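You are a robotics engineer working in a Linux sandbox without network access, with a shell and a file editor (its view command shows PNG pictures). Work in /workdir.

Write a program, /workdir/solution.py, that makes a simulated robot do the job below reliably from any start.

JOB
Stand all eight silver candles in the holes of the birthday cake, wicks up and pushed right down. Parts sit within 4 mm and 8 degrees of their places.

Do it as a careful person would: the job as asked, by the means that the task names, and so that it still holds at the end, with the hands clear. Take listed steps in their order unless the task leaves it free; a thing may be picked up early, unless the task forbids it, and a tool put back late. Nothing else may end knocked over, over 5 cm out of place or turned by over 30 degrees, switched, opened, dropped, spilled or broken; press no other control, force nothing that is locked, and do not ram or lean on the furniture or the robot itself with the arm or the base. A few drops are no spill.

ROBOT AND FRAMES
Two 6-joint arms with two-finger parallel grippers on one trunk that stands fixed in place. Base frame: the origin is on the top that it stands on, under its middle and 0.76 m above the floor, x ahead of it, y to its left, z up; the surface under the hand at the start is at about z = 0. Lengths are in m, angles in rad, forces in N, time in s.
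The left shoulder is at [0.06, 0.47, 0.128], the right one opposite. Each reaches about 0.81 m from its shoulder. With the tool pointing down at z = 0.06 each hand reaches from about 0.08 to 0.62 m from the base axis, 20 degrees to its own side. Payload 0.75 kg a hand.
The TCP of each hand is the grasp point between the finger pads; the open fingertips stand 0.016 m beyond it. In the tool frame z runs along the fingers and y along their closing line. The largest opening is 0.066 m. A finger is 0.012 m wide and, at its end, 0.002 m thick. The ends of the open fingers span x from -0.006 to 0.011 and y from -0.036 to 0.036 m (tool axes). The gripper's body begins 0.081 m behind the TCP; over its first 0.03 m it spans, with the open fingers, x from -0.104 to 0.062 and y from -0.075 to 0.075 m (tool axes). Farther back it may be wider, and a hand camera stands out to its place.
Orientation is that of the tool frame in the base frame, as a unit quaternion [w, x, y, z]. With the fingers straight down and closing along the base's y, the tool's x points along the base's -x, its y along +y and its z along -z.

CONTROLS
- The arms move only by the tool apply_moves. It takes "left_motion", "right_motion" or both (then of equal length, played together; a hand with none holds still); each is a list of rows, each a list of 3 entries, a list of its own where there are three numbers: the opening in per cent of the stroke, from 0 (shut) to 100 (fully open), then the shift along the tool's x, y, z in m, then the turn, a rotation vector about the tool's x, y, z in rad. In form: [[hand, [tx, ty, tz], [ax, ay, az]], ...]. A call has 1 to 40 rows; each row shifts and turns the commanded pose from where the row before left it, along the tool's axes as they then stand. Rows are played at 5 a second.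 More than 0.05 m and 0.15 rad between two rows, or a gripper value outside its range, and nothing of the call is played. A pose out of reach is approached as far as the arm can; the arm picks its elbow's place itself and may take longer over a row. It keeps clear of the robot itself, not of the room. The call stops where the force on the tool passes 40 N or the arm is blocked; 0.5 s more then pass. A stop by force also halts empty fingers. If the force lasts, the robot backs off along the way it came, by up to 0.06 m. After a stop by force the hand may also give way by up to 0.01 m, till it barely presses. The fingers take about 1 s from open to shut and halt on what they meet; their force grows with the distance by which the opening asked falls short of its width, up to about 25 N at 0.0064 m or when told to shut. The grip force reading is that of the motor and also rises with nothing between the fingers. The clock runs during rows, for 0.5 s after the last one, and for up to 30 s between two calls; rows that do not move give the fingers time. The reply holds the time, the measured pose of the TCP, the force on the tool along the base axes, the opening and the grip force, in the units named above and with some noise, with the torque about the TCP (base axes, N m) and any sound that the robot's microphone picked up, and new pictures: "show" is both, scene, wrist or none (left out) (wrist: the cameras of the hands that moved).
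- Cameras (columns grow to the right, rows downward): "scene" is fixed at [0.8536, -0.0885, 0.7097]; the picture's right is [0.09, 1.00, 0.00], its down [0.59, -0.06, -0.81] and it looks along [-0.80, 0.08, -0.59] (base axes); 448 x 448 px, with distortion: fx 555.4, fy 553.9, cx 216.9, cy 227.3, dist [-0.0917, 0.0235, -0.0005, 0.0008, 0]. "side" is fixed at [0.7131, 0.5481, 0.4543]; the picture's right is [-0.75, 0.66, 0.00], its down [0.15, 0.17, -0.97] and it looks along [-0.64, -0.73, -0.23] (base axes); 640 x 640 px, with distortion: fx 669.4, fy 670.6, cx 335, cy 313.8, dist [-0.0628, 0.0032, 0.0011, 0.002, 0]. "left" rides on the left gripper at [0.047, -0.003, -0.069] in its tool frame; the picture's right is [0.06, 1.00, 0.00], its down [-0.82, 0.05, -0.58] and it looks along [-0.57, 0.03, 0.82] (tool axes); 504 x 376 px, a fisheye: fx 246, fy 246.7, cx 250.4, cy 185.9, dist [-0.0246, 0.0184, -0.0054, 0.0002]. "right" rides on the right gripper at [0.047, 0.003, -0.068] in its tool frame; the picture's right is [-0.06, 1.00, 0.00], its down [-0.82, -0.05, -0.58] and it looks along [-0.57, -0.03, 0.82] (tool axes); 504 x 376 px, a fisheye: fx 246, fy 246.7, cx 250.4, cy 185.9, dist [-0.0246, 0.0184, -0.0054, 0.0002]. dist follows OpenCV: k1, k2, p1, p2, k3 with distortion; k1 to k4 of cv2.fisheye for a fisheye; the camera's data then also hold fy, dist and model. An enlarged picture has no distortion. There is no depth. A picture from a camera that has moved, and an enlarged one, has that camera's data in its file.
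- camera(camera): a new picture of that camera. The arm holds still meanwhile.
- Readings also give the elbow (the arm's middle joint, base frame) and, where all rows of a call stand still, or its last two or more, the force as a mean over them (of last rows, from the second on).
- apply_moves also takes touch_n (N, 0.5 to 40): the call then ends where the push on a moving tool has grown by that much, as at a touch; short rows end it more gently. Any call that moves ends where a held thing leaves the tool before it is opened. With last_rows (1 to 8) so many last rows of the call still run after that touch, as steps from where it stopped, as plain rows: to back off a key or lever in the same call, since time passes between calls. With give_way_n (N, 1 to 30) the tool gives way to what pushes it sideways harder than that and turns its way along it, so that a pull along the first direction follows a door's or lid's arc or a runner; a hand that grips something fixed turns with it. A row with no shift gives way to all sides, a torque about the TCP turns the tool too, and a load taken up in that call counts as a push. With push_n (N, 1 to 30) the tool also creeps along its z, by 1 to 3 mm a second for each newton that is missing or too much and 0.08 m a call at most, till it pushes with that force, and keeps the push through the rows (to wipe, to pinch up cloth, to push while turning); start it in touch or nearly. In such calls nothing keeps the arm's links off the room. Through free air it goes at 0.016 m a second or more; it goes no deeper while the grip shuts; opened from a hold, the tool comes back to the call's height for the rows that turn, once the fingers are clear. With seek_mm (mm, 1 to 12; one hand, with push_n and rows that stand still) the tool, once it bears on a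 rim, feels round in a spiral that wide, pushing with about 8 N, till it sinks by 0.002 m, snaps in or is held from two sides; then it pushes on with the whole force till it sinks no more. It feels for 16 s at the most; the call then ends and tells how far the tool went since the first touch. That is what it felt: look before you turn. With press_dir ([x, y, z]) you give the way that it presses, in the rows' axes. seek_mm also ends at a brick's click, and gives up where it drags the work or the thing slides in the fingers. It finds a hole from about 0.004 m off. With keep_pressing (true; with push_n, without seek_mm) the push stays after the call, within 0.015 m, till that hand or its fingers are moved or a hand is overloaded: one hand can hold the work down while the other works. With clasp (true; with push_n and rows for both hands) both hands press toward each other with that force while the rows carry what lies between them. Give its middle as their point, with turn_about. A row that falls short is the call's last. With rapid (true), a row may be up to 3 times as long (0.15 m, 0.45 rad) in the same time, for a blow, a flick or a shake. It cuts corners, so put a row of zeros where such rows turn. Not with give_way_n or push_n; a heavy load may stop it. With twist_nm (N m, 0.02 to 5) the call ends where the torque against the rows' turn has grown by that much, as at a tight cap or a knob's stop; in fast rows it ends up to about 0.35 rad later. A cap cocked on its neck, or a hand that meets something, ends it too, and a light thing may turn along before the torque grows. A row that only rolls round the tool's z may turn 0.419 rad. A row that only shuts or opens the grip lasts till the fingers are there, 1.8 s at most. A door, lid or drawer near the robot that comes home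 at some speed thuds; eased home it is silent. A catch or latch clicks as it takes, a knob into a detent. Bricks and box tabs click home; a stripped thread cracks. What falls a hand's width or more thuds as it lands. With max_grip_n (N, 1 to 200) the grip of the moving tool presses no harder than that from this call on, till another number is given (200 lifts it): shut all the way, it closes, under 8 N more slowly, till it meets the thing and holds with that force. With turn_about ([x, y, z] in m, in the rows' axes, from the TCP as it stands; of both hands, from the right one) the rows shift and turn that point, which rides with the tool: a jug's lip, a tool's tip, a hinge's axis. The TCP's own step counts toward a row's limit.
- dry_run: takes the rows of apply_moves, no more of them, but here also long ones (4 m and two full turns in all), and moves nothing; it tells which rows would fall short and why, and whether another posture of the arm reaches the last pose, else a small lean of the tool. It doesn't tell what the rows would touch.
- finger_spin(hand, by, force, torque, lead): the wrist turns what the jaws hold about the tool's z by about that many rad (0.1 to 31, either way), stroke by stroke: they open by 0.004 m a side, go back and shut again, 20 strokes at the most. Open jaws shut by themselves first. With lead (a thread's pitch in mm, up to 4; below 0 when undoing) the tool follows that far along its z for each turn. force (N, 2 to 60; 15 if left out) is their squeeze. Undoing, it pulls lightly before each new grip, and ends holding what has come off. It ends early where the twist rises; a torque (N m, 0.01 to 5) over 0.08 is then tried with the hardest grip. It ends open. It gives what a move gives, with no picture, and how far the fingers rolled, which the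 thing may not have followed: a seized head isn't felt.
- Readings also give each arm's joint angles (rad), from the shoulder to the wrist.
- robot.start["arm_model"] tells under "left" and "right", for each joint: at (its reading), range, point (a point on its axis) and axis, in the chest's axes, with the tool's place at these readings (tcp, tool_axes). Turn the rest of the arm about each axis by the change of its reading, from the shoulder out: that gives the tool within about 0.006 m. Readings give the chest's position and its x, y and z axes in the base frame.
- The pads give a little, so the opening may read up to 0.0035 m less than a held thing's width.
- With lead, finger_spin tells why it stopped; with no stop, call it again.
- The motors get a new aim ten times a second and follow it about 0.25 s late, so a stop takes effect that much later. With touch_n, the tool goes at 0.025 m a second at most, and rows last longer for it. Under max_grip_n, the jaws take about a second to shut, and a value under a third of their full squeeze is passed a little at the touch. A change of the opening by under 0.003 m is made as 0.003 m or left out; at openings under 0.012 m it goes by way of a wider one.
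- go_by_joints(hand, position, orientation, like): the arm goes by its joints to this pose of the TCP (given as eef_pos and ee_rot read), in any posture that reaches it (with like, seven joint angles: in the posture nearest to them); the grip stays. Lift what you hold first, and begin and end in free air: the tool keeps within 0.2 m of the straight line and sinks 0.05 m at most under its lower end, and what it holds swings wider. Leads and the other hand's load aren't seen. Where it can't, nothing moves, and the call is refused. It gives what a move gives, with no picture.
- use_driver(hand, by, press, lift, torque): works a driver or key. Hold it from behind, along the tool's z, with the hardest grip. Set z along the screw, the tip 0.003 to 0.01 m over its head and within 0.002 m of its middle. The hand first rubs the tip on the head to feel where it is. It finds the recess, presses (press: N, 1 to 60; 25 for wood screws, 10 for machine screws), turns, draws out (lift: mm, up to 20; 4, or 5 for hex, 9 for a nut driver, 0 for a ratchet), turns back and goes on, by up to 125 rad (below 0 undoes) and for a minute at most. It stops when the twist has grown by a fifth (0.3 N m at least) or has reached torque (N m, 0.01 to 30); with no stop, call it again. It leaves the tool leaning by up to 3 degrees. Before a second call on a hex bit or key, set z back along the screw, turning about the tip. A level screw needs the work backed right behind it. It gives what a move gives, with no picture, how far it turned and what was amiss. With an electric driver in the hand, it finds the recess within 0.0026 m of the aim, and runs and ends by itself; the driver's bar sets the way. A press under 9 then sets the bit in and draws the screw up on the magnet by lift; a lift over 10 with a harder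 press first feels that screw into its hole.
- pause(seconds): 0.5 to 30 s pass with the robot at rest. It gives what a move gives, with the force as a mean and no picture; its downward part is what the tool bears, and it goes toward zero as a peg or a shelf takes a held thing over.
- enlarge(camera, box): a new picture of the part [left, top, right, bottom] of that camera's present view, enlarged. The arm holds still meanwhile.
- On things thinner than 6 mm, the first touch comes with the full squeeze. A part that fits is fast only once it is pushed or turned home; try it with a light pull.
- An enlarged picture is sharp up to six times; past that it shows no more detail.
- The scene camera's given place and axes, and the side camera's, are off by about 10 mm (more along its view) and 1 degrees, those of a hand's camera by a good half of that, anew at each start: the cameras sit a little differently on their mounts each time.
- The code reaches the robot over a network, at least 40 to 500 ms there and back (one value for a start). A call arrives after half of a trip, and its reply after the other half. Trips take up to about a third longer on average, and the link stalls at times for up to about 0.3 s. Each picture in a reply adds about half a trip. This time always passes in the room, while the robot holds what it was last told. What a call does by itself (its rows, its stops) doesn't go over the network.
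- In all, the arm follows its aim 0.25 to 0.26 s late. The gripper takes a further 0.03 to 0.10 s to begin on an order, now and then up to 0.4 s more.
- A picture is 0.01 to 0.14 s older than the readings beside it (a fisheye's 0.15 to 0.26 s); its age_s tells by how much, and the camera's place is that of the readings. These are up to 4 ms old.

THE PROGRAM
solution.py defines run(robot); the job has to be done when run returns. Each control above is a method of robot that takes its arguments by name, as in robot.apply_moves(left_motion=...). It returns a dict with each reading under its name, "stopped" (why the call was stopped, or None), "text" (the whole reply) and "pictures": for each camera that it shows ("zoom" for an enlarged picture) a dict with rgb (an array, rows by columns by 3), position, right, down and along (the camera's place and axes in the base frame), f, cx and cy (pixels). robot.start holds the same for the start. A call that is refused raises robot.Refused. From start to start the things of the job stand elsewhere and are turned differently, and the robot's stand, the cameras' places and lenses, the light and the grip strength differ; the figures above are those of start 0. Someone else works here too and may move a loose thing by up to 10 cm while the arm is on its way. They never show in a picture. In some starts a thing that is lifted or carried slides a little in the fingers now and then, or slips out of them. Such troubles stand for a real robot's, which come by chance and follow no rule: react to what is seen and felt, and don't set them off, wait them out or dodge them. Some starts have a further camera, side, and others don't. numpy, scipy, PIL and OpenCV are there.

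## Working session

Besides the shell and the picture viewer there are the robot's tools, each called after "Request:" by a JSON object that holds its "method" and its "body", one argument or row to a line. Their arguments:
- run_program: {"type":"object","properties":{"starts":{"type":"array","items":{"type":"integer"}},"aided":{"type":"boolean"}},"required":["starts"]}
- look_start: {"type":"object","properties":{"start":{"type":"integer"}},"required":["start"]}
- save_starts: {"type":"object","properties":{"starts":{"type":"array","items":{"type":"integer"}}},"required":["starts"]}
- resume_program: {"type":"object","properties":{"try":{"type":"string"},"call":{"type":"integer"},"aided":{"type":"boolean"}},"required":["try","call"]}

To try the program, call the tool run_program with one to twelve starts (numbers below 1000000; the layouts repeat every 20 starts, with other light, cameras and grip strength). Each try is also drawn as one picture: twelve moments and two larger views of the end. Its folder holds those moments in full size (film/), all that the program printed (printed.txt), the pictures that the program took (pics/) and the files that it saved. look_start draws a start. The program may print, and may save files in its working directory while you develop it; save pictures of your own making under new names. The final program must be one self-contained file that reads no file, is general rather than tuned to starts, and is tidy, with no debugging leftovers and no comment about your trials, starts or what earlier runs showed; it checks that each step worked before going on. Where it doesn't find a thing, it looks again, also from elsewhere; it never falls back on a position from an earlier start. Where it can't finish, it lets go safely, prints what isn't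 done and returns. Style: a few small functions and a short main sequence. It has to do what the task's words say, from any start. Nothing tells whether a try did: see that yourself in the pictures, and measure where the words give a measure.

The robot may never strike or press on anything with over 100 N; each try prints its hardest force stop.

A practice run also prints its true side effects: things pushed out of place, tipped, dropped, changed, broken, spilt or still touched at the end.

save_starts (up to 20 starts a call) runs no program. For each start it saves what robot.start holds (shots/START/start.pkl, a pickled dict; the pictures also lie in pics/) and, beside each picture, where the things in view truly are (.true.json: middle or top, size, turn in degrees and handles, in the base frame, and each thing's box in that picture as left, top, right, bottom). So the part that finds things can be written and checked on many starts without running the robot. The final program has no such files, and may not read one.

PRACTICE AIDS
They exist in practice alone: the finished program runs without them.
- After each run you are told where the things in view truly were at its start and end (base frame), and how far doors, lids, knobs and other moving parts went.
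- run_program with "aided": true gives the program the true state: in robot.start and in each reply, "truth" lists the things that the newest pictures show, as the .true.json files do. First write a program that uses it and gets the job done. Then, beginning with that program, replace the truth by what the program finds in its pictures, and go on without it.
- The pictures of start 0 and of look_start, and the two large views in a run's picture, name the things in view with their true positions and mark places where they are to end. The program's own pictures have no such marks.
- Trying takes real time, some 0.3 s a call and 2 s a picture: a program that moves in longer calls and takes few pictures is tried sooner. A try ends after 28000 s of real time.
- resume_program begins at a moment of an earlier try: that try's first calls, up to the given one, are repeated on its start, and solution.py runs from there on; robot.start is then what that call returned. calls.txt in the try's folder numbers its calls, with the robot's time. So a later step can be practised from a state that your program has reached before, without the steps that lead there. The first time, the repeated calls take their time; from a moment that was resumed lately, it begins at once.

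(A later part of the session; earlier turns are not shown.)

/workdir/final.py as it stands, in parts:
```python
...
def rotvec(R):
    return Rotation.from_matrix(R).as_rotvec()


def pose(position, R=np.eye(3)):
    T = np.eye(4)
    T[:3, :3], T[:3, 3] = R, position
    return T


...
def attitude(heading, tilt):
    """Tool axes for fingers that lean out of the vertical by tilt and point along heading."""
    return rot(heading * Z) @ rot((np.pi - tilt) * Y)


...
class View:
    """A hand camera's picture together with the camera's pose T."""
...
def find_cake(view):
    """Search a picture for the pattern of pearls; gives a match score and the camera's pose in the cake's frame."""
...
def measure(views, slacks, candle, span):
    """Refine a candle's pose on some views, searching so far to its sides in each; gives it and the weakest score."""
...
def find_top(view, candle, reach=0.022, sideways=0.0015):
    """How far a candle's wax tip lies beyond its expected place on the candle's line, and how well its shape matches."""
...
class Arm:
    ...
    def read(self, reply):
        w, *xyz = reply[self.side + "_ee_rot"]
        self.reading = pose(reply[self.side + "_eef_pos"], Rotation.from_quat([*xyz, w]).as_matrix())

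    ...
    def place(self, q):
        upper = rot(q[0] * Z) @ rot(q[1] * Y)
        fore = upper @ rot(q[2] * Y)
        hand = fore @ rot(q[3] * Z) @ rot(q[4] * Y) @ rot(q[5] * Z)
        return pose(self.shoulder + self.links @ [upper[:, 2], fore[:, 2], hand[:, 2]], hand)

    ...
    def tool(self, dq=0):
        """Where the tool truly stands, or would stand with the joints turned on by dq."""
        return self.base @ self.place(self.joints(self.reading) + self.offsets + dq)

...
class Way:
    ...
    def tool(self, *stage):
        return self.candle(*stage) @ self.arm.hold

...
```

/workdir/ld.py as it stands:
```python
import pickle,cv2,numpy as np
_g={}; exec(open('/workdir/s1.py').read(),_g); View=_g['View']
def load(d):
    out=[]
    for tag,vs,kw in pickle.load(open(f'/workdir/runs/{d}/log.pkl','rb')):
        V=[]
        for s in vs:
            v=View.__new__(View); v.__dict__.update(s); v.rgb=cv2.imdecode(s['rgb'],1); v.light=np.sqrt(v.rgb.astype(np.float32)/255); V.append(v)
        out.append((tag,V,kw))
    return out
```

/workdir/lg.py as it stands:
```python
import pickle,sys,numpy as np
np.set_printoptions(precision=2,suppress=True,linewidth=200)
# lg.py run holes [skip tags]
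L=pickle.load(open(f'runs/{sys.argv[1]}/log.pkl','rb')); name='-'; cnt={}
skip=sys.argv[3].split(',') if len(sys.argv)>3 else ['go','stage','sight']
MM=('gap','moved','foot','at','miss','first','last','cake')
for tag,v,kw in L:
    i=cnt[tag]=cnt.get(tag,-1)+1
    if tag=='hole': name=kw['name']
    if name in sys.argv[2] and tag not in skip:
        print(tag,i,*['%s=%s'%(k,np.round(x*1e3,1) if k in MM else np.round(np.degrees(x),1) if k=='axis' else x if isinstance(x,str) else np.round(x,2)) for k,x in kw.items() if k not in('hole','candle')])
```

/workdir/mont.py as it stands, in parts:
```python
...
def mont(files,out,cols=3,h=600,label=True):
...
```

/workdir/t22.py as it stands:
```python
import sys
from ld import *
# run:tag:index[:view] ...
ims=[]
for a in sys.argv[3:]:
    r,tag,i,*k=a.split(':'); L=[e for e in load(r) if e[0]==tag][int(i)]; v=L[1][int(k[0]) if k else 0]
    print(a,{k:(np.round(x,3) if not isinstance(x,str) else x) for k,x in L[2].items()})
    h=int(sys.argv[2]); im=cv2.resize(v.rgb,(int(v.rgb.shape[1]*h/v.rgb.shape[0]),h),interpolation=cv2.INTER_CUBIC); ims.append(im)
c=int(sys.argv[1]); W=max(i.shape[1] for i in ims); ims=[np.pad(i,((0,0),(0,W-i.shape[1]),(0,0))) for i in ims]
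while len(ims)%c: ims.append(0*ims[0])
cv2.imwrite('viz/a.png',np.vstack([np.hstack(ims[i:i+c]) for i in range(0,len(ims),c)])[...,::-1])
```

```bash
cd /workdir && python rep.py 045; ls runs/045_start53/pics; cat runs/045_start53/calls.txt | head -30
```

```text
045_start47: | H D 2.0/0.3 sunk1.8@6 | G D 2.0/0.7 STAND16.5(0.60) | F D 3.4/0.5 | E D 2.9/0.3 sunk1.5@4 | D D 2.2/0.7 | C D 2.8/1.2 STAND21.8(0.70) | B D 3.3/0.9 | A D 1.3/1.2 STAND2.8(0.57)
045_start48: | H LOST-right(1.7) LOST-right(4.4) D 3.6/0.9 STAND16.0(0.66) | G D 3.6/0.8 STAND3.5(0.65) | F D 2.0/0.4 STAND-10.2(0.62) | E D 2.0/0.5 sunk1.7@6 | D D 2.5/0.8 | C D 1.8/0.5 STAND-5.5(0.68) | B D 3.9/0.6 | A D 3.7/1.0 STAND-4.0(0.68)
045_start49: | H LOST-right(4.2) D 0.2/1.3 sunk4.3@1 MISSED LOST-right(4.8) GAP[ 2.6 -6.7  2.8]0.66(1.00) D 1.3/0.1 STAND-8.0(0.63) | G LOST-right(4.7) D 3.3/0.6 STAND15.3(0.66) | F D 2.6/0.3 STAND0.3(0.90) STAND-0.5(0.66) | E D 2.3/1.1 | D D 3.2/1.1 STAND-3.7(0.70) | C D 2.9/1.1 STAND7.5(0.68) | B D 3.1/1.1 | A D 2.1/0.8 STAND13.3(0.64)
045_start50: | H LOST-right(4.2) D 2.7/0.3 STAND0.5(0.90) STAND-22.0(0.61) | G D 2.0/0.6 sunk2.2@6 MISSED D 2.4/0.7 STAND0.8(0.68) | F D 1.9/0.5 STAND-13.2(0.86) STAND-22.0(0.63) | E D 2.6/0.8 | D D 2.4/1.0 | C D 2.5/0.7 STAND-17.2(0.64) | B D 2.9/0.7 STAND0.0(0.89) | A D 1.9/0.6 STAND-13.5(0.68)
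045_start51: | H LOST-right(3.8) D 4.2/3.5 MISSED LOST-right(3.2) D 2.7/0.6 sunk1.9@7 STAND3.0(0.62) | G D 2.6/0.8 sunk1.8@6 STAND-4.5(0.60) | F D 2.4/1.0 STAND21.0(0.58) | E LOST-right(4.5) D 2.9/0.7 STAND-5.0(0.70) | D D 2.3/1.1 STAND-19.2(0.63) | C D 3.2/0.9 STAND-14.5(0.37) | B D 3.4/0.8 sunk1.9@6 STAND-18.0(0.60) | A D 3.3/1.0 STAND-22.0(0.60)
045_start52: misfit0.8 | H LOST-right(4.2) D 4.1/0.4 STAND0.0(0.81) STAND-3.5(0.65) | G D 2.1/1.0 STAND-2.2(0.70) | F D 1.3/0.6 STAND19.0(0.62) | E D 3.6/0.8 STAND-5.5(0.64) | D D 2.5/0.9 STAND-9.5(0.65) | C D 2.9/0.9 STAND-22.0(0.62) | B TROUBLE(the right arm was held up (None)) slide4(0.56) TROUBLE(the hand is empty) | A RACK[1.8 2.7][41. 34.] GAP[-6.4 -1.6 -3.3]0.67(1.00) D 2.3/1.2 STAND-14.7(0.64) | B RACK[-12.  -10.2][ 8. 17.] TROUBLE(a candle is not where it stood) | B TROUBLE(no candle is left in the rack) | B RACK[-0.6 -1.2][28. 20.] TROUBLE(a candle is not where it stood) | B TROUBLE(no candle is left in the rack) | B TROUBLE(no candle is left in the rack) | B RACK[-10.8  12. ][29. 19.] TROUBLE(a candle is not where it stood) | B TROUBLE(no candle is left in the rack) | B TROUBLE(no candle is left in the rack)
045_start53:
045_start54: | H D 3.2/0.5 sunk1.9@6 STAND-0.7(0.72) | G D 1.8/0.5 | F D 2.0/0.4 | E D LOST-right(4.5) 4.1/0.6 STAND-1.2(0.67) | D D 2.7/1.5 | C D 3.1/0.7 STAND10.5(0.67) | B D 2.1/0.7 | A D 3.6/1.0 STAND12.3(0.64)
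000_left.json
000_left.png
000_right.json
000_right.png
000_scene.json
000_scene.png
000_side.json
000_side.png
013_left.json
013_left.png
017_left.json
017_left.png
021_left.json
021_left.png
022_zoom.json
022_zoom.png
026_left.json
026_left.png
1 0.8 s go_by_joints
2 1.7 s go_by_joints
3 5.9 s apply_moves
4 6.9 s apply_moves
5 13.7 s apply_moves
6 15.4 s apply_moves
7 24.0 s apply_moves
8 25.4 s apply_moves
9 26.5 s pause
10 26.6 s camera
11 30.3 s apply_moves
12 31.4 s pause
13 31.5 s camera
14 35.1 s apply_moves
15 36.2 s pause
16 36.3 s camera
17 36.6 s enlarge
18 40.7 s apply_moves
19 41.8 s pause
20 41.9 s camera
```

```bash
cd /workdir && cat mont.py; python mont.py 4 300 $(ls runs/045_start53/pics/*.png | head -12)
```

```text
import sys,cv2,numpy as np
def mont(files,out,cols=3,h=600,label=True):
    ims=[]
    for f in files:
        im=cv2.imread(f) if isinstance(f,str) else f
        im=cv2.resize(im,(int(im.shape[1]*h/im.shape[0]),h),interpolation=cv2.INTER_CUBIC if h>im.shape[0] else cv2.INTER_AREA)
        if isinstance(f,str) and label: cv2.putText(im,f.split('/')[-1][:-4],(5,20),0,0.6,(0,255,0),2)
        ims.append(im)
    rows=[np.hstack(ims[i:i+cols]) for i in range(0,len(ims),cols)]
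    W=max(r.shape[1] for r in rows)
    cv2.imwrite(out,np.vstack([np.pad(r,((0,0),(0,W-r.shape[1]),(0,0))) for r in rows]))
if __name__=='__main__':
    mont(sys.argv[3:],'/workdir/viz/a.png',int(sys.argv[1]),int(sys.argv[2]))
```

View /workdir/viz/a.png

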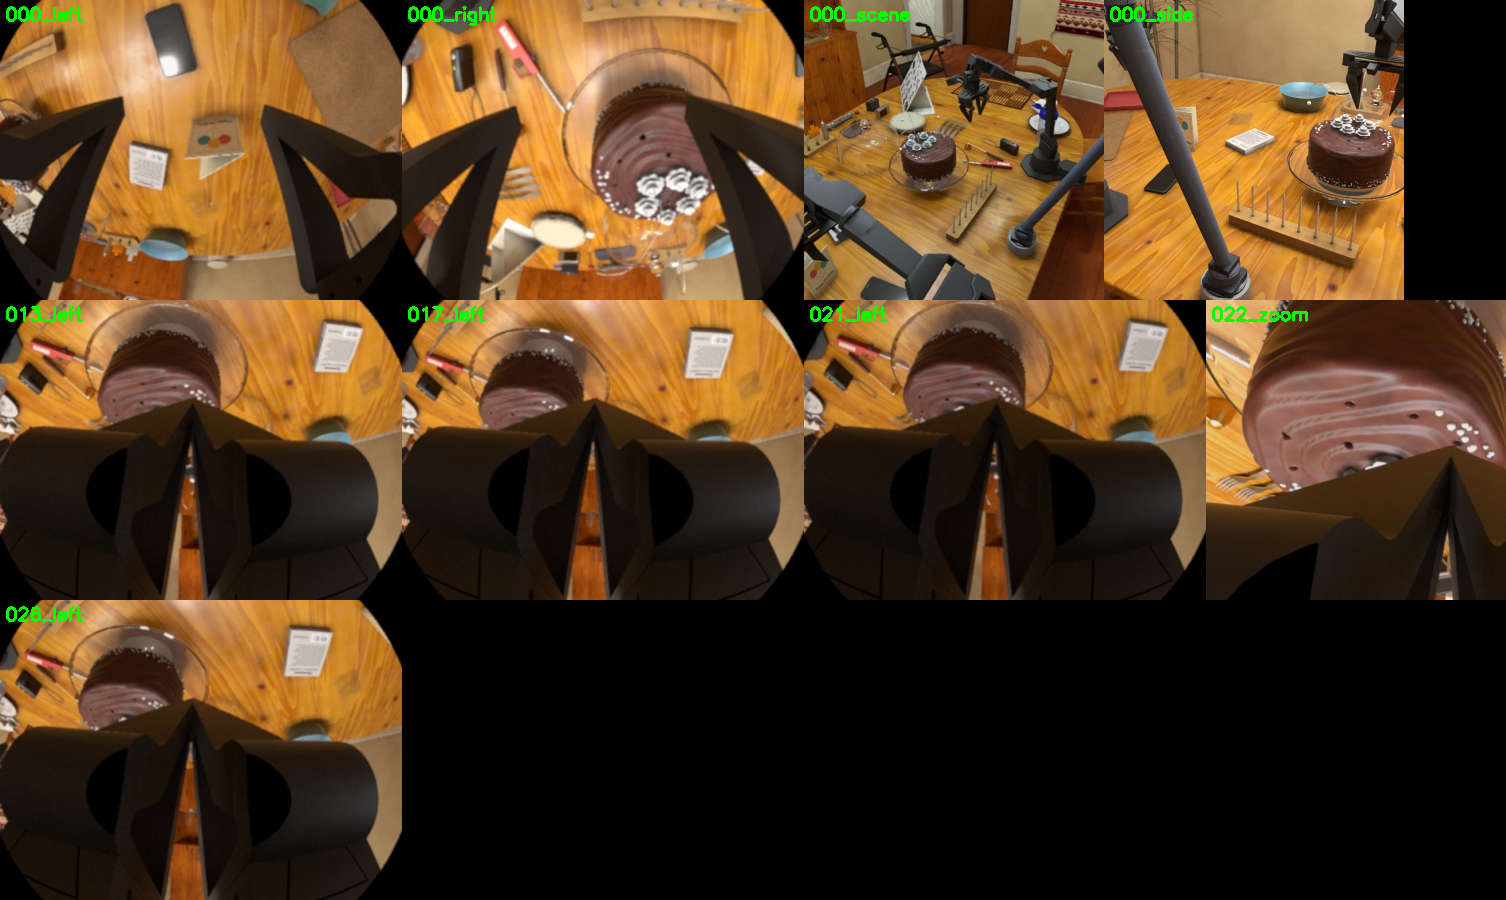

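```bash
cd /workdir && cat > t38.py <<'E'
import pickle,glob,sys,json,numpy as np,cv2
from base import *
ims=[]
for d in sorted(glob.glob('runs/04[45]*')):
    out=d[5:]
    for side in('left','right'):
        fs=sorted(glob.glob(f'{d}/pics/*_{side}.png'))[1:]
        if not fs: continue
        f=fs[0]; p=json.load(open(f[:-3]+'json')); p['rgb']=cv2.imread(f)[...,::-1].copy(); v=View(p)
        s,T=find_cake(v); out+=' %s %.1f'%(side,s); ims.append(f)
    print(out)
from mont import mont
mont(ims[:16],'viz/a.png',4,260)
E
python t38.py; python lg.py 045_start52 B go,stage,sight,call,glide,track | head -20
```

```text
044_start42 left 7.7 right 3.5
044_start43 left 8.6 right 6.4
044_start44 left 8.2 right 11.6
044_start45 left 7.2 right 8.1
044_start46 left 6.3 right 11.9
044_start60 left 9.3 right 7.9
045_start47 left 10.7 right 5.6
045_start48 left 11.3 right 11.8
045_start49 left 5.9 right 13.5
045_start50 left 6.7 right 10.5
045_start51 left 6.2 right 12.1
045_start52 left 9.5 right 5.9
045_start53 left 4.8
045_start54 left 5.7 right 13.8
hole 6 name=B
way 14 room=16.0 angles=[16.  0.]
plan 6 room=16.0 heading=45.0
above 12 gap=[ 0.  -0.6  0. ] scores=[0.56 0.56] at=[235.8 195.8   0. ]
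above 13 gap=[0. 0. 0.] scores=[0.56 0.56] at=[235.8 195.8   0. ]
grasp 6 gap=[ 0.7  0.2 -0.1]
trouble 0 what=the right arm was held up (None)
glance 12 score=0.29 slide=4.0 match=0.56 gap=[ 0. -0.  0.]
trouble 1 what=the hand is empty
survey 1 first=[249.5 150.    0. ] last=[244.2 191.7   0. ] scores=[1.6  0.82]
hole 8 name=B
way 17 room=16.0 angles=[16.  0.]
plan 8 room=16.0 heading=45.0
above 16 gap=[-12.  -10.2   0. ] scores=[0.08 0.17] at=[232.2 181.5   0. ]
trouble 2 what=a candle is not where it stood
survey 2 first=[ 317.  -283.5    0. ] last=[ 317.  -283.5    0. ] scores=[0.69]
hole 9 name=B
trouble 3 what=no candle is left in the rack
survey 3 first=[ 318.5 -283.5    0. ] last=[ 318.5 -283.5    0. ] scores=[0.72]
hole 10 name=B
```

View /workdir/viz/a.png

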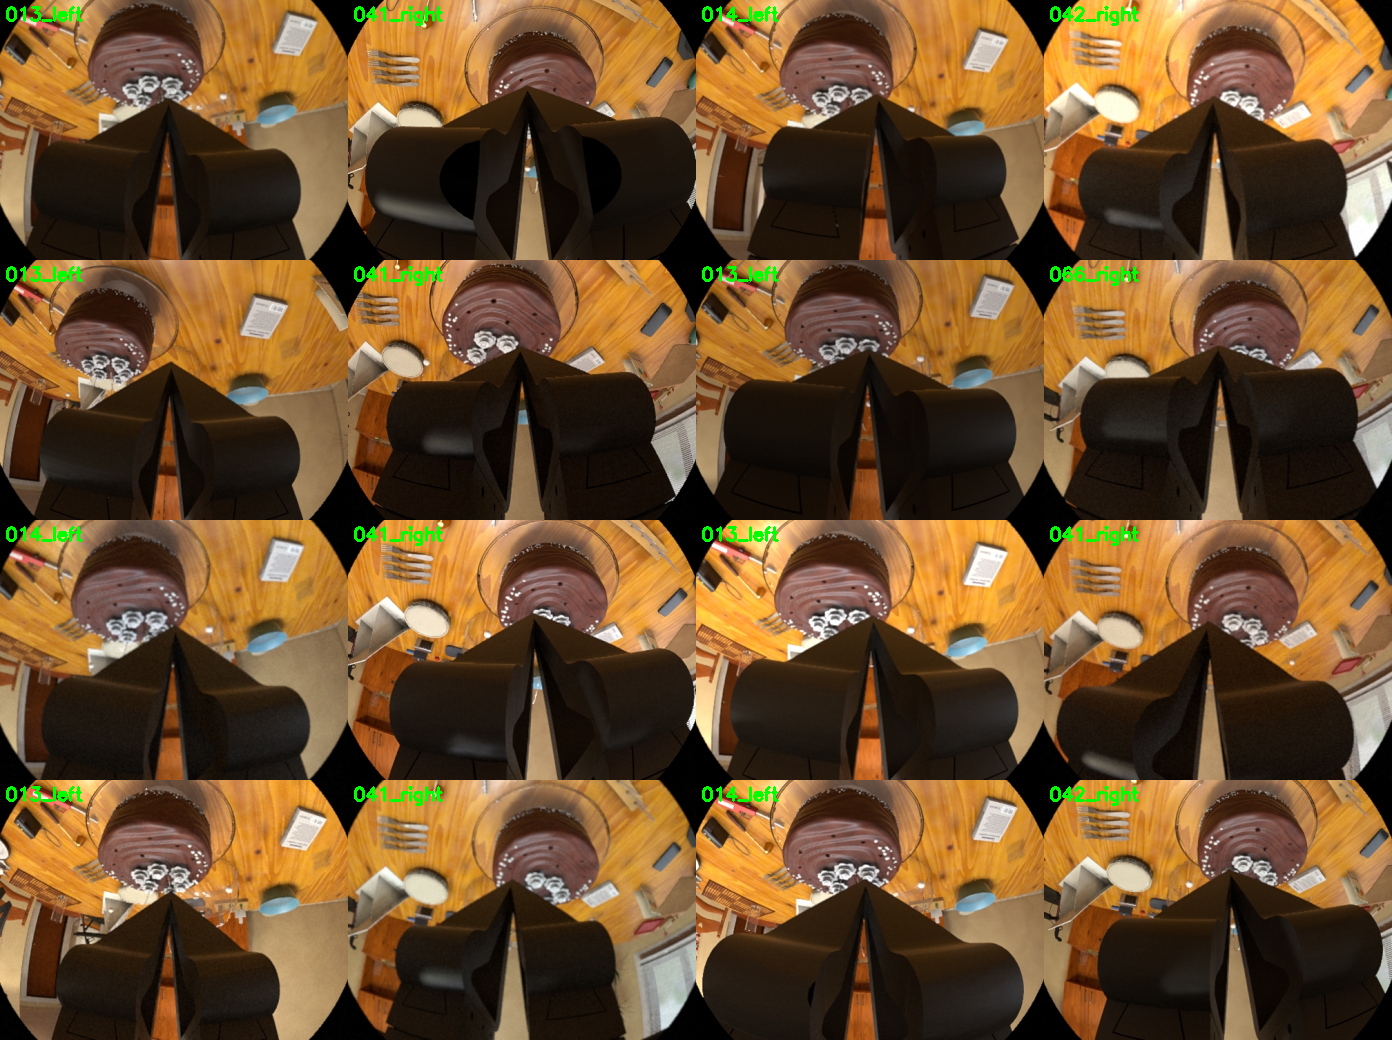

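```bash
cd /workdir && cat > t39.py <<'E'
import pickle,sys,numpy as np
np.set_printoptions(precision=3,suppress=True,linewidth=220)
L=pickle.load(open(f'runs/{sys.argv[1]}/log.pkl','rb'))
idx=[i for i,e in enumerate(L) if e[0]==sys.argv[2]][int(sys.argv[3])]
n=sum(e[0]=='call' for e in L[:idx-int(sys.argv[4])])
for tag,v,kw in L[idx-int(sys.argv[4]):idx+int(sys.argv[5])]:
    if tag=='call':
        n+=1; r=kw['reply']; a=kw['args']; side='left' if 'left_motion' in a else 'right'
        if kw['name'] in('camera','enlarge'): print(n,kw['name']); continue
        print(n,kw['name'],side,len(a.get(side+'_motion',[])),'t',r['time'],np.array(r[side+'_eef_pos']),'q',np.degrees(r[side+'_joint angles']).round(1),'F',r[side+'_ft_force'],'w',r[side+'_grip_width'],r['stopped'])
    elif tag=='glide': print('   glide n',kw['n'],'q',np.degrees(kw['q']).round(1),'now',np.degrees(kw['now']).round(1))
    else: print(tag,{k:x for k,x in kw.items() if k not in('candle','hole')})
E
python t39.py 045_start52 trouble 0 22 16
```

```text
473 apply_moves right 7 t 830.4 [0.244 0.129 0.163] q [ 81.3  33.    0.   65.3 -36.5  50.   48.7] F [-0.1, 4.2, 3.3] w 0.0246 None
   glide n 5 q [ 81.1  44.4  53.5 -36.3  50.   48.6] now [ 81.3  44.3  54.  -36.6  50.   48.8]
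474 camera
go {'side': 'right', 'room': np.float64(48.116621227332736), 'enough': 27.0, 'bows': 1}
475 apply_moves right 10 t 833.1 [0.21  0.164 0.161] q [ 85.5  41.1   0.   51.5 -36.1  57.2  48.6] F [-0.6, -14.2, -2.7] w 0.0246 None
   glide n 8 q [ 85.4  52.4  39.5 -36.1  57.4  48.7] now [ 85.5  52.3  40.3 -36.2  57.2  48.7]
476 camera
above {'gap': array([ 0.   , -0.001,  0.   ]), 'scores': array([0.559, 0.564], dtype=float32), 'at': array([0.236, 0.196, 0.   ])}
477 apply_moves right 25 t 839.0 [0.212 0.166 0.067] q [ 86.6  44.    0.   69.9 -64.   39.5  80.5] F [-0.6, 0.6, 2.6] w 0.0246 None
   glide n 10 q [ 86.7  55.   59.3 -64.4  39.4  81. ] now [ 86.6  55.3  58.5 -63.9  39.6  80.4]
478 camera
above {'gap': array([0., 0., 0.]), 'scores': array([0.559, 0.563], dtype=float32), 'at': array([0.236, 0.196, 0.   ])}
479 apply_moves right 10 t 841.8 [0.234 0.194 0.065] q [ 84.4  50.6   0.   57.6 -57.5  40.4  71.1] F [-2.0, -12.3, 1.2] w 0.0243 None
   glide n 4 q [ 83.9  61.7  46.3 -57.   40.4  70.3] now [ 84.5  61.9  46.3 -57.6  40.4  71.1]
480 apply_moves right 5 t 843.4 [0.236 0.194 0.066] q [ 84.2  50.6   0.   57.4 -56.8  40.3  69.6] F [-0.7, 16.0, -2.6] w 0.0243 None
   glide n 1 q [ 83.9  61.7  46.3 -57.   40.4  70.3] now [ 84.2  61.9  46.  -56.8  40.4  69.6]
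481 apply_moves right 4 t 844.7 [0.24  0.192 0.066] q [ 83.9  50.5   0.   57.6 -57.2  40.3  70. ] F [0.0, 13.7, -2.6] w 0.0243 None
   glide n 1 q [ 83.9  61.7  46.3 -57.   40.4  70.3] now [ 83.9  61.8  46.3 -57.4  40.4  70.1]
grasp {'gap': array([ 0.001,  0.   , -0.   ])}
482 apply_moves right 1 t 845.9 [0.246 0.19  0.065] q [ 83.4  50.5   0.   57.6 -56.8  40.7  70. ] F [-0.1, 12.5, 0.2] w 0.0045 None
483 pause right 0 t 847.0 [0.246 0.189 0.065] q [ 83.4  50.5   0.   57.6 -56.8  40.7  70. ] F [0.6, 11.6, -0.6] w 0.0045 None
484 apply_moves right 6 t 848.8 [0.251 0.189 0.088] q [ 82.9  49.1   0.   55.3 -52.4  43.1  65. ] F [-0.8, 1.6, -4.0] w 0.0045 None
trouble {'what': 'the right arm was held up (None)'}
go {'side': 'left', 'room': np.float64(50.0), 'enough': 27.0, 'bows': 1}
485 apply_moves left 4 t 850.2 [0.328 0.406 0.361] q [  7.7 -27.9   0.   94.8   7.8  87.3 -18. ] F [-0.4, -0.4, 0.8] w 0.0 None
   glide n 2 q [ -7.8 -16.9  84.   -8.   87.2  17.8] now [ -7.5 -16.8  83.7  -8.   87.2  18.1]
486 apply_moves right 17 t 854.2 [0.261 0.182 0.238] q [ 82.1  44.8   0.   35.3 -39.6  58.9  45.6] F [-1.9, -16.5, -5.0] w 0.0045 None
   glide n 12 q [ 83.1  58.3  25.4 -39.9  58.   46.1] now [ 82.1  56.1  24.  -39.7  58.9  45.8]
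go {'side': 'right', 'room': np.float64(50.0), 'enough': 27.0, 'bows': 1}
487 apply_moves right 37 t 862.2 [ 0.272 -0.228  0.346] q [ 62.5 -22.6   0.   96.6 -22.8  79.6  36.7] F [2.2, 4.6, 3.2] w 0.0045 None
   glide n 35 q [ 64.1 -10.2  85.7 -24.3  80.1  37.6] now [ 62.4 -11.4  85.5 -22.7  79.5  36.7]
go {'side': 'left', 'room': np.float64(50.0), 'enough': 27.0, 'bows': 1}
488 apply_moves left 40 t 870.8 [0.35  0.094 0.364] q [ 59.8  12.6   0.   51.7 -17.8  91.7  30.7] F [-4.2, 9.0, -7.8] w 0.0 None
489 apply_moves left 4 t 872.2 [0.335 0.066 0.359] q [ 63.8  15.8   0.   48.2 -19.9  92.2  34.8] F [-2.9, 8.2, -7.0] w 0.0 None
   glide n 42 q [-64.2  26.2  38.2  20.7  91.3 -35.5] now [-63.8  26.9  37.2  19.8  92.1 -34.9]
490 pause right 0 t 873.3 [ 0.272 -0.229  0.345] q [ 62.4 -22.7   0.   96.9 -22.7  79.7  36.7] F [2.2, 2.9, 0.9] w 0.0045 None
491 camera
492 enlarge
```

```bash
cd /workdir && cat > t40.py <<'E'
import pickle,sys,numpy as np
np.set_printoptions(precision=1,suppress=True,linewidth=220)
L=pickle.load(open(f'runs/{sys.argv[1]}/log.pkl','rb')); a,b=map(int,sys.argv[2:4]); n=0
for tag,v,kw in L:
    if tag=='call': n+=1; last=kw
    if a<=n<=b:
        if tag=='glide' and kw['side']=='right': print(n,'n',kw['n'],'q',np.degrees(kw['q']),'now-q',np.degrees(kw['now']-kw['q']),'aim-now',np.degrees(kw['aim']-kw['now']))
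        if tag in('hole','trouble','grasp'): print(tag,kw)
E
python t40.py 045_start52 405 420;echo; python t40.py 045_start52 466 500; python - <<'E'
import pickle,numpy as np
L=pickle.load(open('/workdir/runs/045_start52/log.pkl','rb'))
print(L[0][2]['arm_model']['right'])
print([k for k in L[5][2]['reply']])
E
grep -n "^47[2-9] \|^48[0-4] " runs/045_start52/calls.txt; ls runs/045_start52
```

```text
405 n 17 q [ 87.    4.3 104.3 -77.8  68.3  97.9] now-q [-0.1 -0.6  0.3  0.  -0.4 -0.3] aim-now [ 0.2 -0.7 -0.4 -0.6  0.4  0.6]
hole {'name': 'C'}
408 n 31 q [ 79.2  26.   74.8 -36.7  46.6  48.7] now-q [ 0.2 -0.2  0.7 -0.3 -0.2  0.4] aim-now [-0.2  0.3 -1.9  0.1  0.1 -0. ]
409 n 5 q [ 79.1  27.8  80.  -41.3  40.9  55. ] now-q [ 0.   0.   0.3 -0.6 -0.2  0.6] aim-now [-0.1  0.2 -1.1  0.3  0.1 -0.4]
411 n 6 q [ 84.3  33.4  71.5 -42.1  46.4  57.9] now-q [ 0.1  0.2 -0.4  0.2  0.5 -0.4] aim-now [-0.   0.  -1.4 -0.2 -0.   0.4]
413 n 10 q [ 85.8  40.7  85.8 -80.6  34.7 100.4] now-q [-0.1 -0.2  0.3 -0.1 -0.6  0.4] aim-now [ 0.2  0.3 -1.1 -0.1  0.4 -0.1]
415 n 4 q [ 82.7  45.3  77.4 -75.6  33.   92.4] now-q [-0.1  0.   0.3 -0.3 -0.4  0.6] aim-now [-0.   0.2 -2.1  0.6  0.4 -0.7]
416 n 1 q [ 82.7  45.3  77.4 -75.6  33.   92.4] now-q [-0.1  0.  -0.  -0.  -0.2  0.1] aim-now [ 0.2 -0.8 -1.9  0.6  0.9 -0.7]
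grasp {'gap': array([ 0.,  0., -0.])}
419 n 4 q [ 82.9  42.5  75.7 -69.3  34.7  84.9] now-q [ 0.1  0.6 -0.4 -0.   0.5 -0.1] aim-now [-0.  -1.8 -1.6  0.5  0.3 -0.6]
420 n 12 q [ 82.9  35.4  65.3 -49.9  44.1  60.6] now-q [ 0.2  0.1 -0.4  0.8  0.5 -0.8] aim-now [-0.1 -1.7 -1.4 -0.2  0.1  0.1]

468 n 14 q [ 80.9  -6.8 116.  -80.4  62.6  98.6] now-q [ 0.  -0.6  0.2 -0.3 -0.3  0.6] aim-now [ 0.5 -0.5 -0.5 -0.5  0.8  0.5]
hole {'name': 'B'}
472 n 42 q [ 81.1  43.8  46.8 -33.2  56.1  43.5] now-q [ 0.2  0.5  0.4 -0.6 -0.1  1. ] aim-now [-0.1 -0.1 -1.7  0.3  0.3 -0.5]
473 n 5 q [ 81.1  44.4  53.5 -36.3  50.   48.6] now-q [ 0.2 -0.   0.5 -0.3 -0.   0.3] aim-now [-0.2 -0.4 -1.2  0.2  0.3 -0.4]
475 n 8 q [ 85.4  52.4  39.5 -36.1  57.4  48.7] now-q [ 0.1 -0.   0.7 -0.1 -0.2  0. ] aim-now [-0.   0.3 -2.5  0.4  0.9 -0.5]
477 n 10 q [ 86.7  55.   59.3 -64.4  39.4  81. ] now-q [-0.1  0.4 -0.8  0.5  0.2 -0.5] aim-now [ 0.1 -0.1 -0.7 -0.5  0.2  0.2]
479 n 4 q [ 83.9  61.7  46.3 -57.   40.4  70.3] now-q [ 0.6  0.2 -0.  -0.6  0.1  0.8] aim-now [-0.7 -0.1 -1.7  0.5  0.7 -0.9]
480 n 1 q [ 83.9  61.7  46.3 -57.   40.4  70.3] now-q [ 0.3  0.2 -0.3  0.2 -0.  -0.7] aim-now [-1.  -1.8 -0.9  0.2  0.4 -0.1]
481 n 1 q [ 83.9  61.7  46.3 -57.   40.4  70.3] now-q [-0.   0.1 -0.  -0.3 -0.  -0.2] aim-now [-0.9 -1.7 -0.8  0.3  0.6  0. ]
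grasp {'gap': array([ 0.,  0., -0.])}
trouble {'what': 'the right arm was held up (None)'}
486 n 12 q [ 83.1  58.3  25.4 -39.9  58.   46.1] now-q [-0.9 -2.2 -1.4  0.2  0.9 -0.3] aim-now [ 0.2  2.2 -0.3  0.3 -0.2  0.1]
487 n 35 q [ 64.1 -10.2  85.7 -24.3  80.1  37.6] now-q [-1.6 -1.2 -0.2  1.6 -0.6 -0.9] aim-now [ 1.5  1.9 -0.2 -1.2  1.   0.8]
495 n 20 q [ 50.9   8.3  55.4 -11.7  97.1  19.5] now-q [-0.6 -0.6 -0.2  0.8  0.4 -0.2] aim-now [ 1.8  2.5 -1.  -1.5  0.5  0.7]
499 n 21 q [ 64.1 -10.2  85.7 -24.3  80.1  37.6] now-q [ 0.5 -0.5 -0.4 -0.2  0.4 -0.1] aim-now [ 1.3  2.   0.1 -1.3 -0.1  1. ]
trouble {'what': 'the hand is empty'}
{'at': [0.00105, -0.33318, 0.0, 1.58581, -0.00262, 1.90066, -0.00279], 'range': [[-3.05433, 3.05433], [-1.81514, 1.22173], [0.0, 0.0], [0.03491, 3.10669], [-3.05433, 3.05433], [-1.8326, 2.19911], [-3.05433, 3.05433]], 'point': [[0.06, -0.47, -0.048], [0.06, -0.47, 0.0], [0.06, -0.47, 0.0], [0.0182, -0.47, 0.303], [0.2081, -0.4698, 0.3656], [0.3031, -0.4697, 0.3969], [0.3019, -0.47, 0.2921]], 'axis': [[0.0, 0.0, 1.0], [-0.0011, 1.0, 0.0], [0.0, 0.0, 0.0], [-0.0011, 1.0, 0.0], [0.9498, 0.0011, 0.3128], [-0.0003, 1.0, -0.0024], [-0.0116, -0.0024, -0.9999]], 'slides': [False, False, False, False, False, False, False], 'tcp': [0.3009, -0.4702, 0.1971], 'tool_axes': [[-0.9999, -0.0023, 0.0109], [-0.0024, 1.0, -0.0024], [-0.0109, -0.0024, -0.9999]]}
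['stopped', 'time', 'left_eef_pos', 'left_ee_rot', 'left_ft_force', 'left_moment', 'left_grip_width', 'left_grip_force', 'left_joint angles', 'left_elbow', 'right_eef_pos', 'right_ee_rot', 'right_ft_force', 'right_moment', 'right_grip_width', 'right_grip_force', 'right_joint angles', 'right_elbow', "left joints allow a turn about the tool's z of", 'chest position', 'chest axes']
472:472 828.4 s apply_moves
473:473 830.4 s apply_moves
474:474 830.5 s camera
475:475 833.1 s apply_moves
476:476 833.2 s camera
477:477 839.0 s apply_moves
478:478 839.0 s camera
479:479 841.8 s apply_moves
480:480 843.4 s apply_moves
481:481 844.7 s apply_moves
482:482 845.9 s apply_moves
483:483 847.0 s pause
484:484 848.8 s apply_moves
calls.txt
film
film.png
log.pkl
pics
printed.txt
solution.py
```

```bash
cd /workdir && python t22.py 3 376 045_start52:survey:0:0 045_start52:survey:0:1 045_start52:survey:0:2 045_start52:survey:0:3 045_start52:glance:12 045_start52:above:13:1; python - <<'E'
import pickle,glob,numpy as np
np.set_printoptions(precision=2,suppress=True,linewidth=220)
for d in sorted(glob.glob('/workdir/runs/04[45]*')):
    for t,v,kw in pickle.load(open(d+'/log.pkl','rb')):
        if t=='survey': print(d[-11:],len(v),kw['first'][:2],kw['last'][:2],kw['scores'])
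E
```

```text
045_start52:survey:0:0 {'first': array([ 0.242, -0.097,  0.   ]), 'last': array([0.236, 0.196, 0.   ]), 'scores': array([1.959, 2.261, 1.977, 1.617, 1.094, 0.707, 0.643, 0.947],
      dtype=float32)}
045_start52:survey:0:1 {'first': array([ 0.242, -0.097,  0.   ]), 'last': array([0.236, 0.196, 0.   ]), 'scores': array([1.959, 2.261, 1.977, 1.617, 1.094, 0.707, 0.643, 0.947],
      dtype=float32)}
045_start52:survey:0:2 {'first': array([ 0.242, -0.097,  0.   ]), 'last': array([0.236, 0.196, 0.   ]), 'scores': array([1.959, 2.261, 1.977, 1.617, 1.094, 0.707, 0.643, 0.947],
      dtype=float32)}
045_start52:survey:0:3 {'first': array([ 0.242, -0.097,  0.   ]), 'last': array([0.236, 0.196, 0.   ]), 'scores': array([1.959, 2.261, 1.977, 1.617, 1.094, 0.707, 0.643, 0.947],
      dtype=float32)}
045_start52:glance:12 {'score': np.float32(0.289), 'slide': np.float64(4.0), 'match': np.float32(0.558), 'candle': array([[ 0.859, -0.396,  0.326,  0.243],
       [ 0.383,  0.918,  0.107, -0.224],
       [-0.341,  0.033,  0.939,  0.288],
       [ 0.   ,  0.   ,  0.   ,  1.   ]]), 'gap': array([ 0., -0.,  0.])}
045_start52:above:13:1 {'gap': array([0., 0., 0.]), 'scores': array([0.559, 0.563], dtype=float32), 'at': array([0.236, 0.196, 0.   ])}
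044_start42 4 [ 0.24 -0.16] [0.18 0.12] [1.65 1.18 1.81 1.36 1.63 1.75 1.81 1.93]
044_start43 4 [ 0.24 -0.13] [0.23 0.16] [1.35 1.82 1.65 1.54 1.16 0.81 1.01 0.9 ]
044_start44 4 [ 0.21 -0.2 ] [0.25 0.09] [1.37 1.75 2.5  2.28 2.13 1.83 1.91 2.05]
044_start44 4 [ 0.22 -0.07] [0.25 0.09] [2.43 2.17 2.08 2.27 2.4 ]
044_start45 4 [ 0.24 -0.19] [0.14 0.08] [1.56 1.45 2.4  2.7  2.27 2.46 2.15 1.46]
044_start46 4 [ 0.25 -0.14] [0.23 0.15] [1.5  2.25 2.1  1.97 1.99 1.42 1.49 1.33]
044_start60 4 [ 0.2  -0.17] [0.2  0.12] [1.49 1.96 2.37 2.22 1.68 1.53 1.51 1.18]
045_start47 4 [ 0.19 -0.19] [0.24 0.1 ] [0.85 0.93 1.58 1.75 1.75 1.6  1.52 1.56]
045_start48 4 [ 0.2  -0.16] [0.27 0.12] [1.64 2.53 2.96 2.81 2.49 2.41 2.45 2.38]
045_start49 4 [ 0.16 -0.23] [0.22 0.06] [1.34 1.03 1.84 2.56 2.36 1.95 2.01 2.68]
045_start50 4 [ 0.21 -0.13] [0.23 0.17] [1.92 2.39 2.12 2.24 1.89 1.47 1.19 1.12]
045_start51 4 [ 0.23 -0.18] [0.23 0.12] [1.46 2.01 2.91 2.5  2.11 1.79 1.74 1.68]
045_start52 4 [ 0.24 -0.1 ] [0.24 0.2 ] [1.96 2.26 1.98 1.62 1.09 0.71 0.64 0.95]
045_start52 4 [0.25 0.15] [0.24 0.19] [1.6  0.82]
045_start52 4 [ 0.32 -0.28] [ 0.32 -0.28] [0.69]
045_start52 4 [ 0.32 -0.28] [ 0.32 -0.28] [0.72]
045_start52 4 [ 0.32 -0.28] [ 0.32 -0.28] [0.6]
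045_start52 4 [ 0.32 -0.28] [ 0.32 -0.28] [0.66]
045_start52 4 [ 0.32 -0.28] [ 0.32 -0.28] [0.72]
045_start52 4 [ 0.32 -0.28] [ 0.32 -0.28] [0.64]
045_start52 4 [ 0.32 -0.28] [ 0.32 -0.28] [0.69]
045_start54 4 [ 0.16 -0.19] [0.28 0.08] [1.4  1.93 2.33 1.8  1.46 1.64 1.78 2.09]
```

View /workdir/viz/a.png

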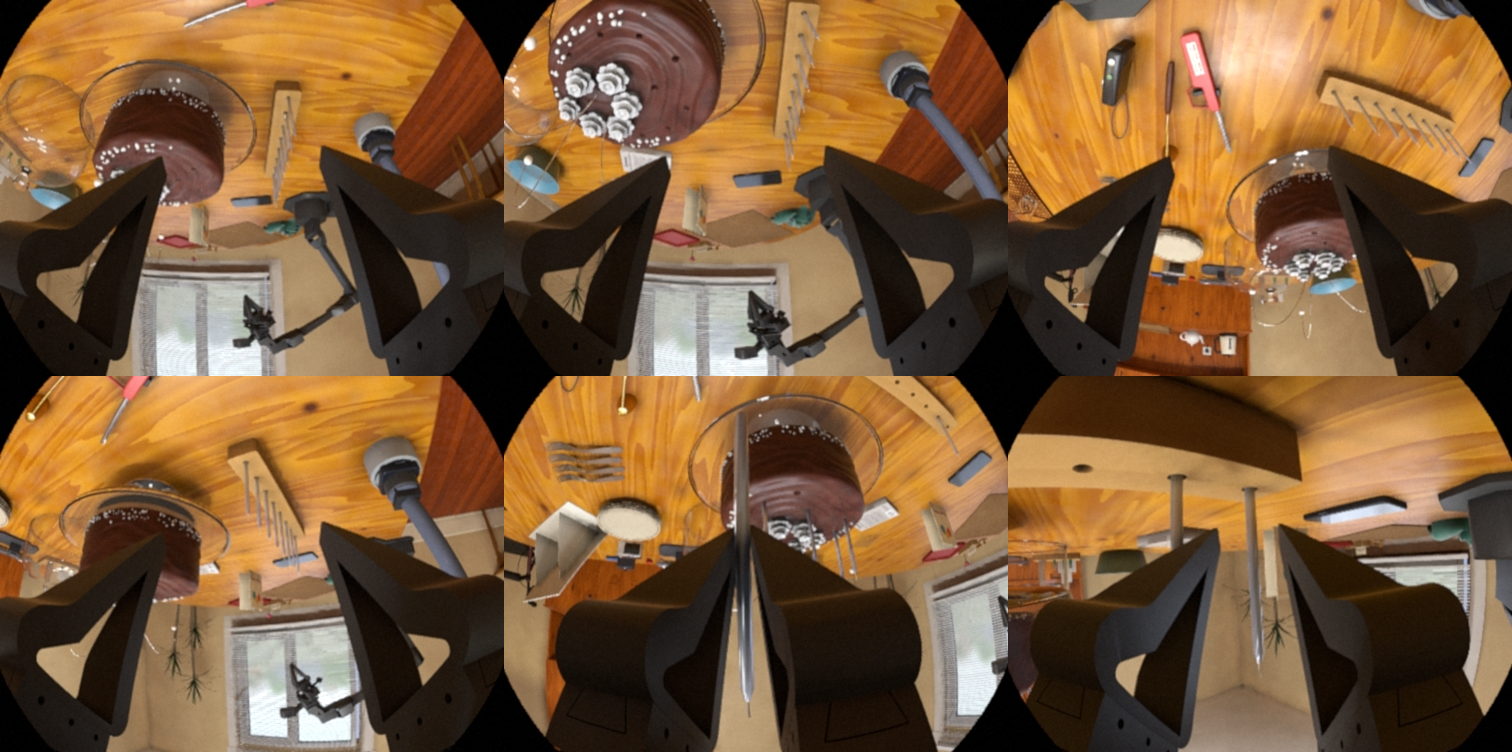

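```bash
cd /workdir && cat > t41.py <<'E'
import pickle,glob,json,numpy as np,cv2
from base import *
for d in sorted(glob.glob('runs/04[45]*')):
    L=pickle.load(open(d+'/log.pkl','rb'))
    if not any(e[0]=='glance' for e in L): continue
    class Rb:
        start=dict(L[0][2])
        def go_by_joints(s,**k): return s.start
    Rb.start['pictures']={k:dict(p,rgb=np.zeros((376,504,3),np.uint8)) for k,p in L[0][2]['cams'].items()}
    A=Arm(Rb(),'right')
    st=[e[2]['state'] for e in L if e[0]=='learn' and e[2]['side']=='right'][-1]; A.__dict__.update(st)
    held=[];empty=[];g=[];lag=[];seen=False;holds=[]
    for t,v,kw in L:
        if t=='call' and kw['name'] in('apply_moves','pause'): last=kw['reply']; A.read(last)
        if t=='glance': held.append(last['right_grip_width']); g.append((kw['score'],kw['match'])); holds.append((inv(kw['candle'])@A.tool())[:3,3])
        if t=='sight' and kw['side']=='right' and not held: empty.append(last['right_grip_width'])
        if t=='glide': 
            G=inv(A.place(kw['now']))@A.place(kw['aim']); lag.append((norm(G[:3,3]),norm(rotvec(G[:3,:3]))))
    fs=sorted(glob.glob(f'{d}/pics/*_right.png'))[1:8]; e=[]
    for f in fs:
        p=json.load(open(f[:-3]+'json')); p['rgb']=cv2.imread(f)[...,::-1].copy(); v=View(p); v.T=A.seat
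        c,s=measure([v],[0.005],inv(pose(GRIP*Z,attitude(0,np.radians(55)))),(0.015,0.05)); e.append((s,find_top(v,c)[1]))
    g=np.array(g); print(d[5:],'w held %.4f-%.4f empty %.4f'%(min(held),max(held),max(empty)),'held min',g.min(0),'worst',g[(g/[.45,.7]).max(1).argmin()],'empty max',np.max(e,0),'lag',np.max(lag,0)*1000,'hold y',np.array(holds)[:,1].min().round(4),np.array(holds)[:,1].max().round(4))
E
python t41.py
```

```text
044_start42 w held 0.0021-0.0045 empty 0.0000 held min [0.52 0.61] worst [0.52 0.61] empty max [0.28 0.63] lag [31.1 53. ] hold y -0.0007 0.0021
044_start43 w held 0.0023-0.0046 empty 0.0000 held min [0.5  0.82] worst [0.54 0.82] empty max [0.34 0.68] lag [31.55 56.13] hold y -0.0012 0.0018
044_start44 w held 0.0019-0.0044 empty 0.0000 held min [0.52 0.85] worst [0.57 0.86] empty max [0.35 0.63] lag [30.08 50.65] hold y -0.0008 0.0012
044_start45 w held 0.0019-0.0045 empty 0.0000 held min [0.49 0.82] worst [0.53 0.82] empty max [0.28 0.65] lag [24.83 49.94] hold y -0.0009 0.002
044_start46 w held 0.0018-0.0043 empty 0.0000 held min [0.57 0.85] worst [0.58 0.91] empty max [0.31 0.73] lag [31.4  48.73] hold y -0.0007 0.0017
044_start60 w held 0.0020-0.0044 empty 0.0000 held min [0.49 0.83] worst [0.53 0.84] empty max [0.41 0.67] lag [23.75 45.23] hold y -0.0022 0.0005
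045_start47 w held 0.0021-0.0044 empty 0.0000 held min [0.43 0.81] worst [0.53 0.82] empty max [0.33 0.62] lag [27.8  51.08] hold y -0.0014 0.0007
045_start48 w held 0.0018-0.0044 empty 0.0000 held min [0.47 0.84] worst [0.47 0.88] empty max [0.23 0.72] lag [31.08 49.18] hold y -0.0016 0.0014
045_start49 w held 0.0023-0.0044 empty 0.0000 held min [0.52 0.8 ] worst [0.58 0.85] empty max [0.3  0.61] lag [27.15 48.71] hold y -0.0002 0.0023
045_start50 w held 0.0024-0.0045 empty 0.0000 held min [0.59 0.83] worst [0.59 0.83] empty max [0.36 0.65] lag [31.86 58.12] hold y -0.0001 0.0024
045_start51 w held 0.0026-0.0047 empty 0.0000 held min [0.5  0.86] worst [0.58 0.88] empty max [0.3  0.68] lag [29.75 57.48] hold y -0.0004 0.0021
045_start52 w held 0.0019-0.0045 empty 0.0000 held min [0.29 0.56] worst [0.29 0.56] empty max [0.36 0.68] lag [29.27 54.05] hold y -0.0051 0.0013
045_start54 w held 0.0020-0.0044 empty 0.0000 held min [0.55 0.81] worst [0.55 0.85] empty max [0.38 0.71] lag [27.04 47.94] hold y -0.0009 0.0024
```

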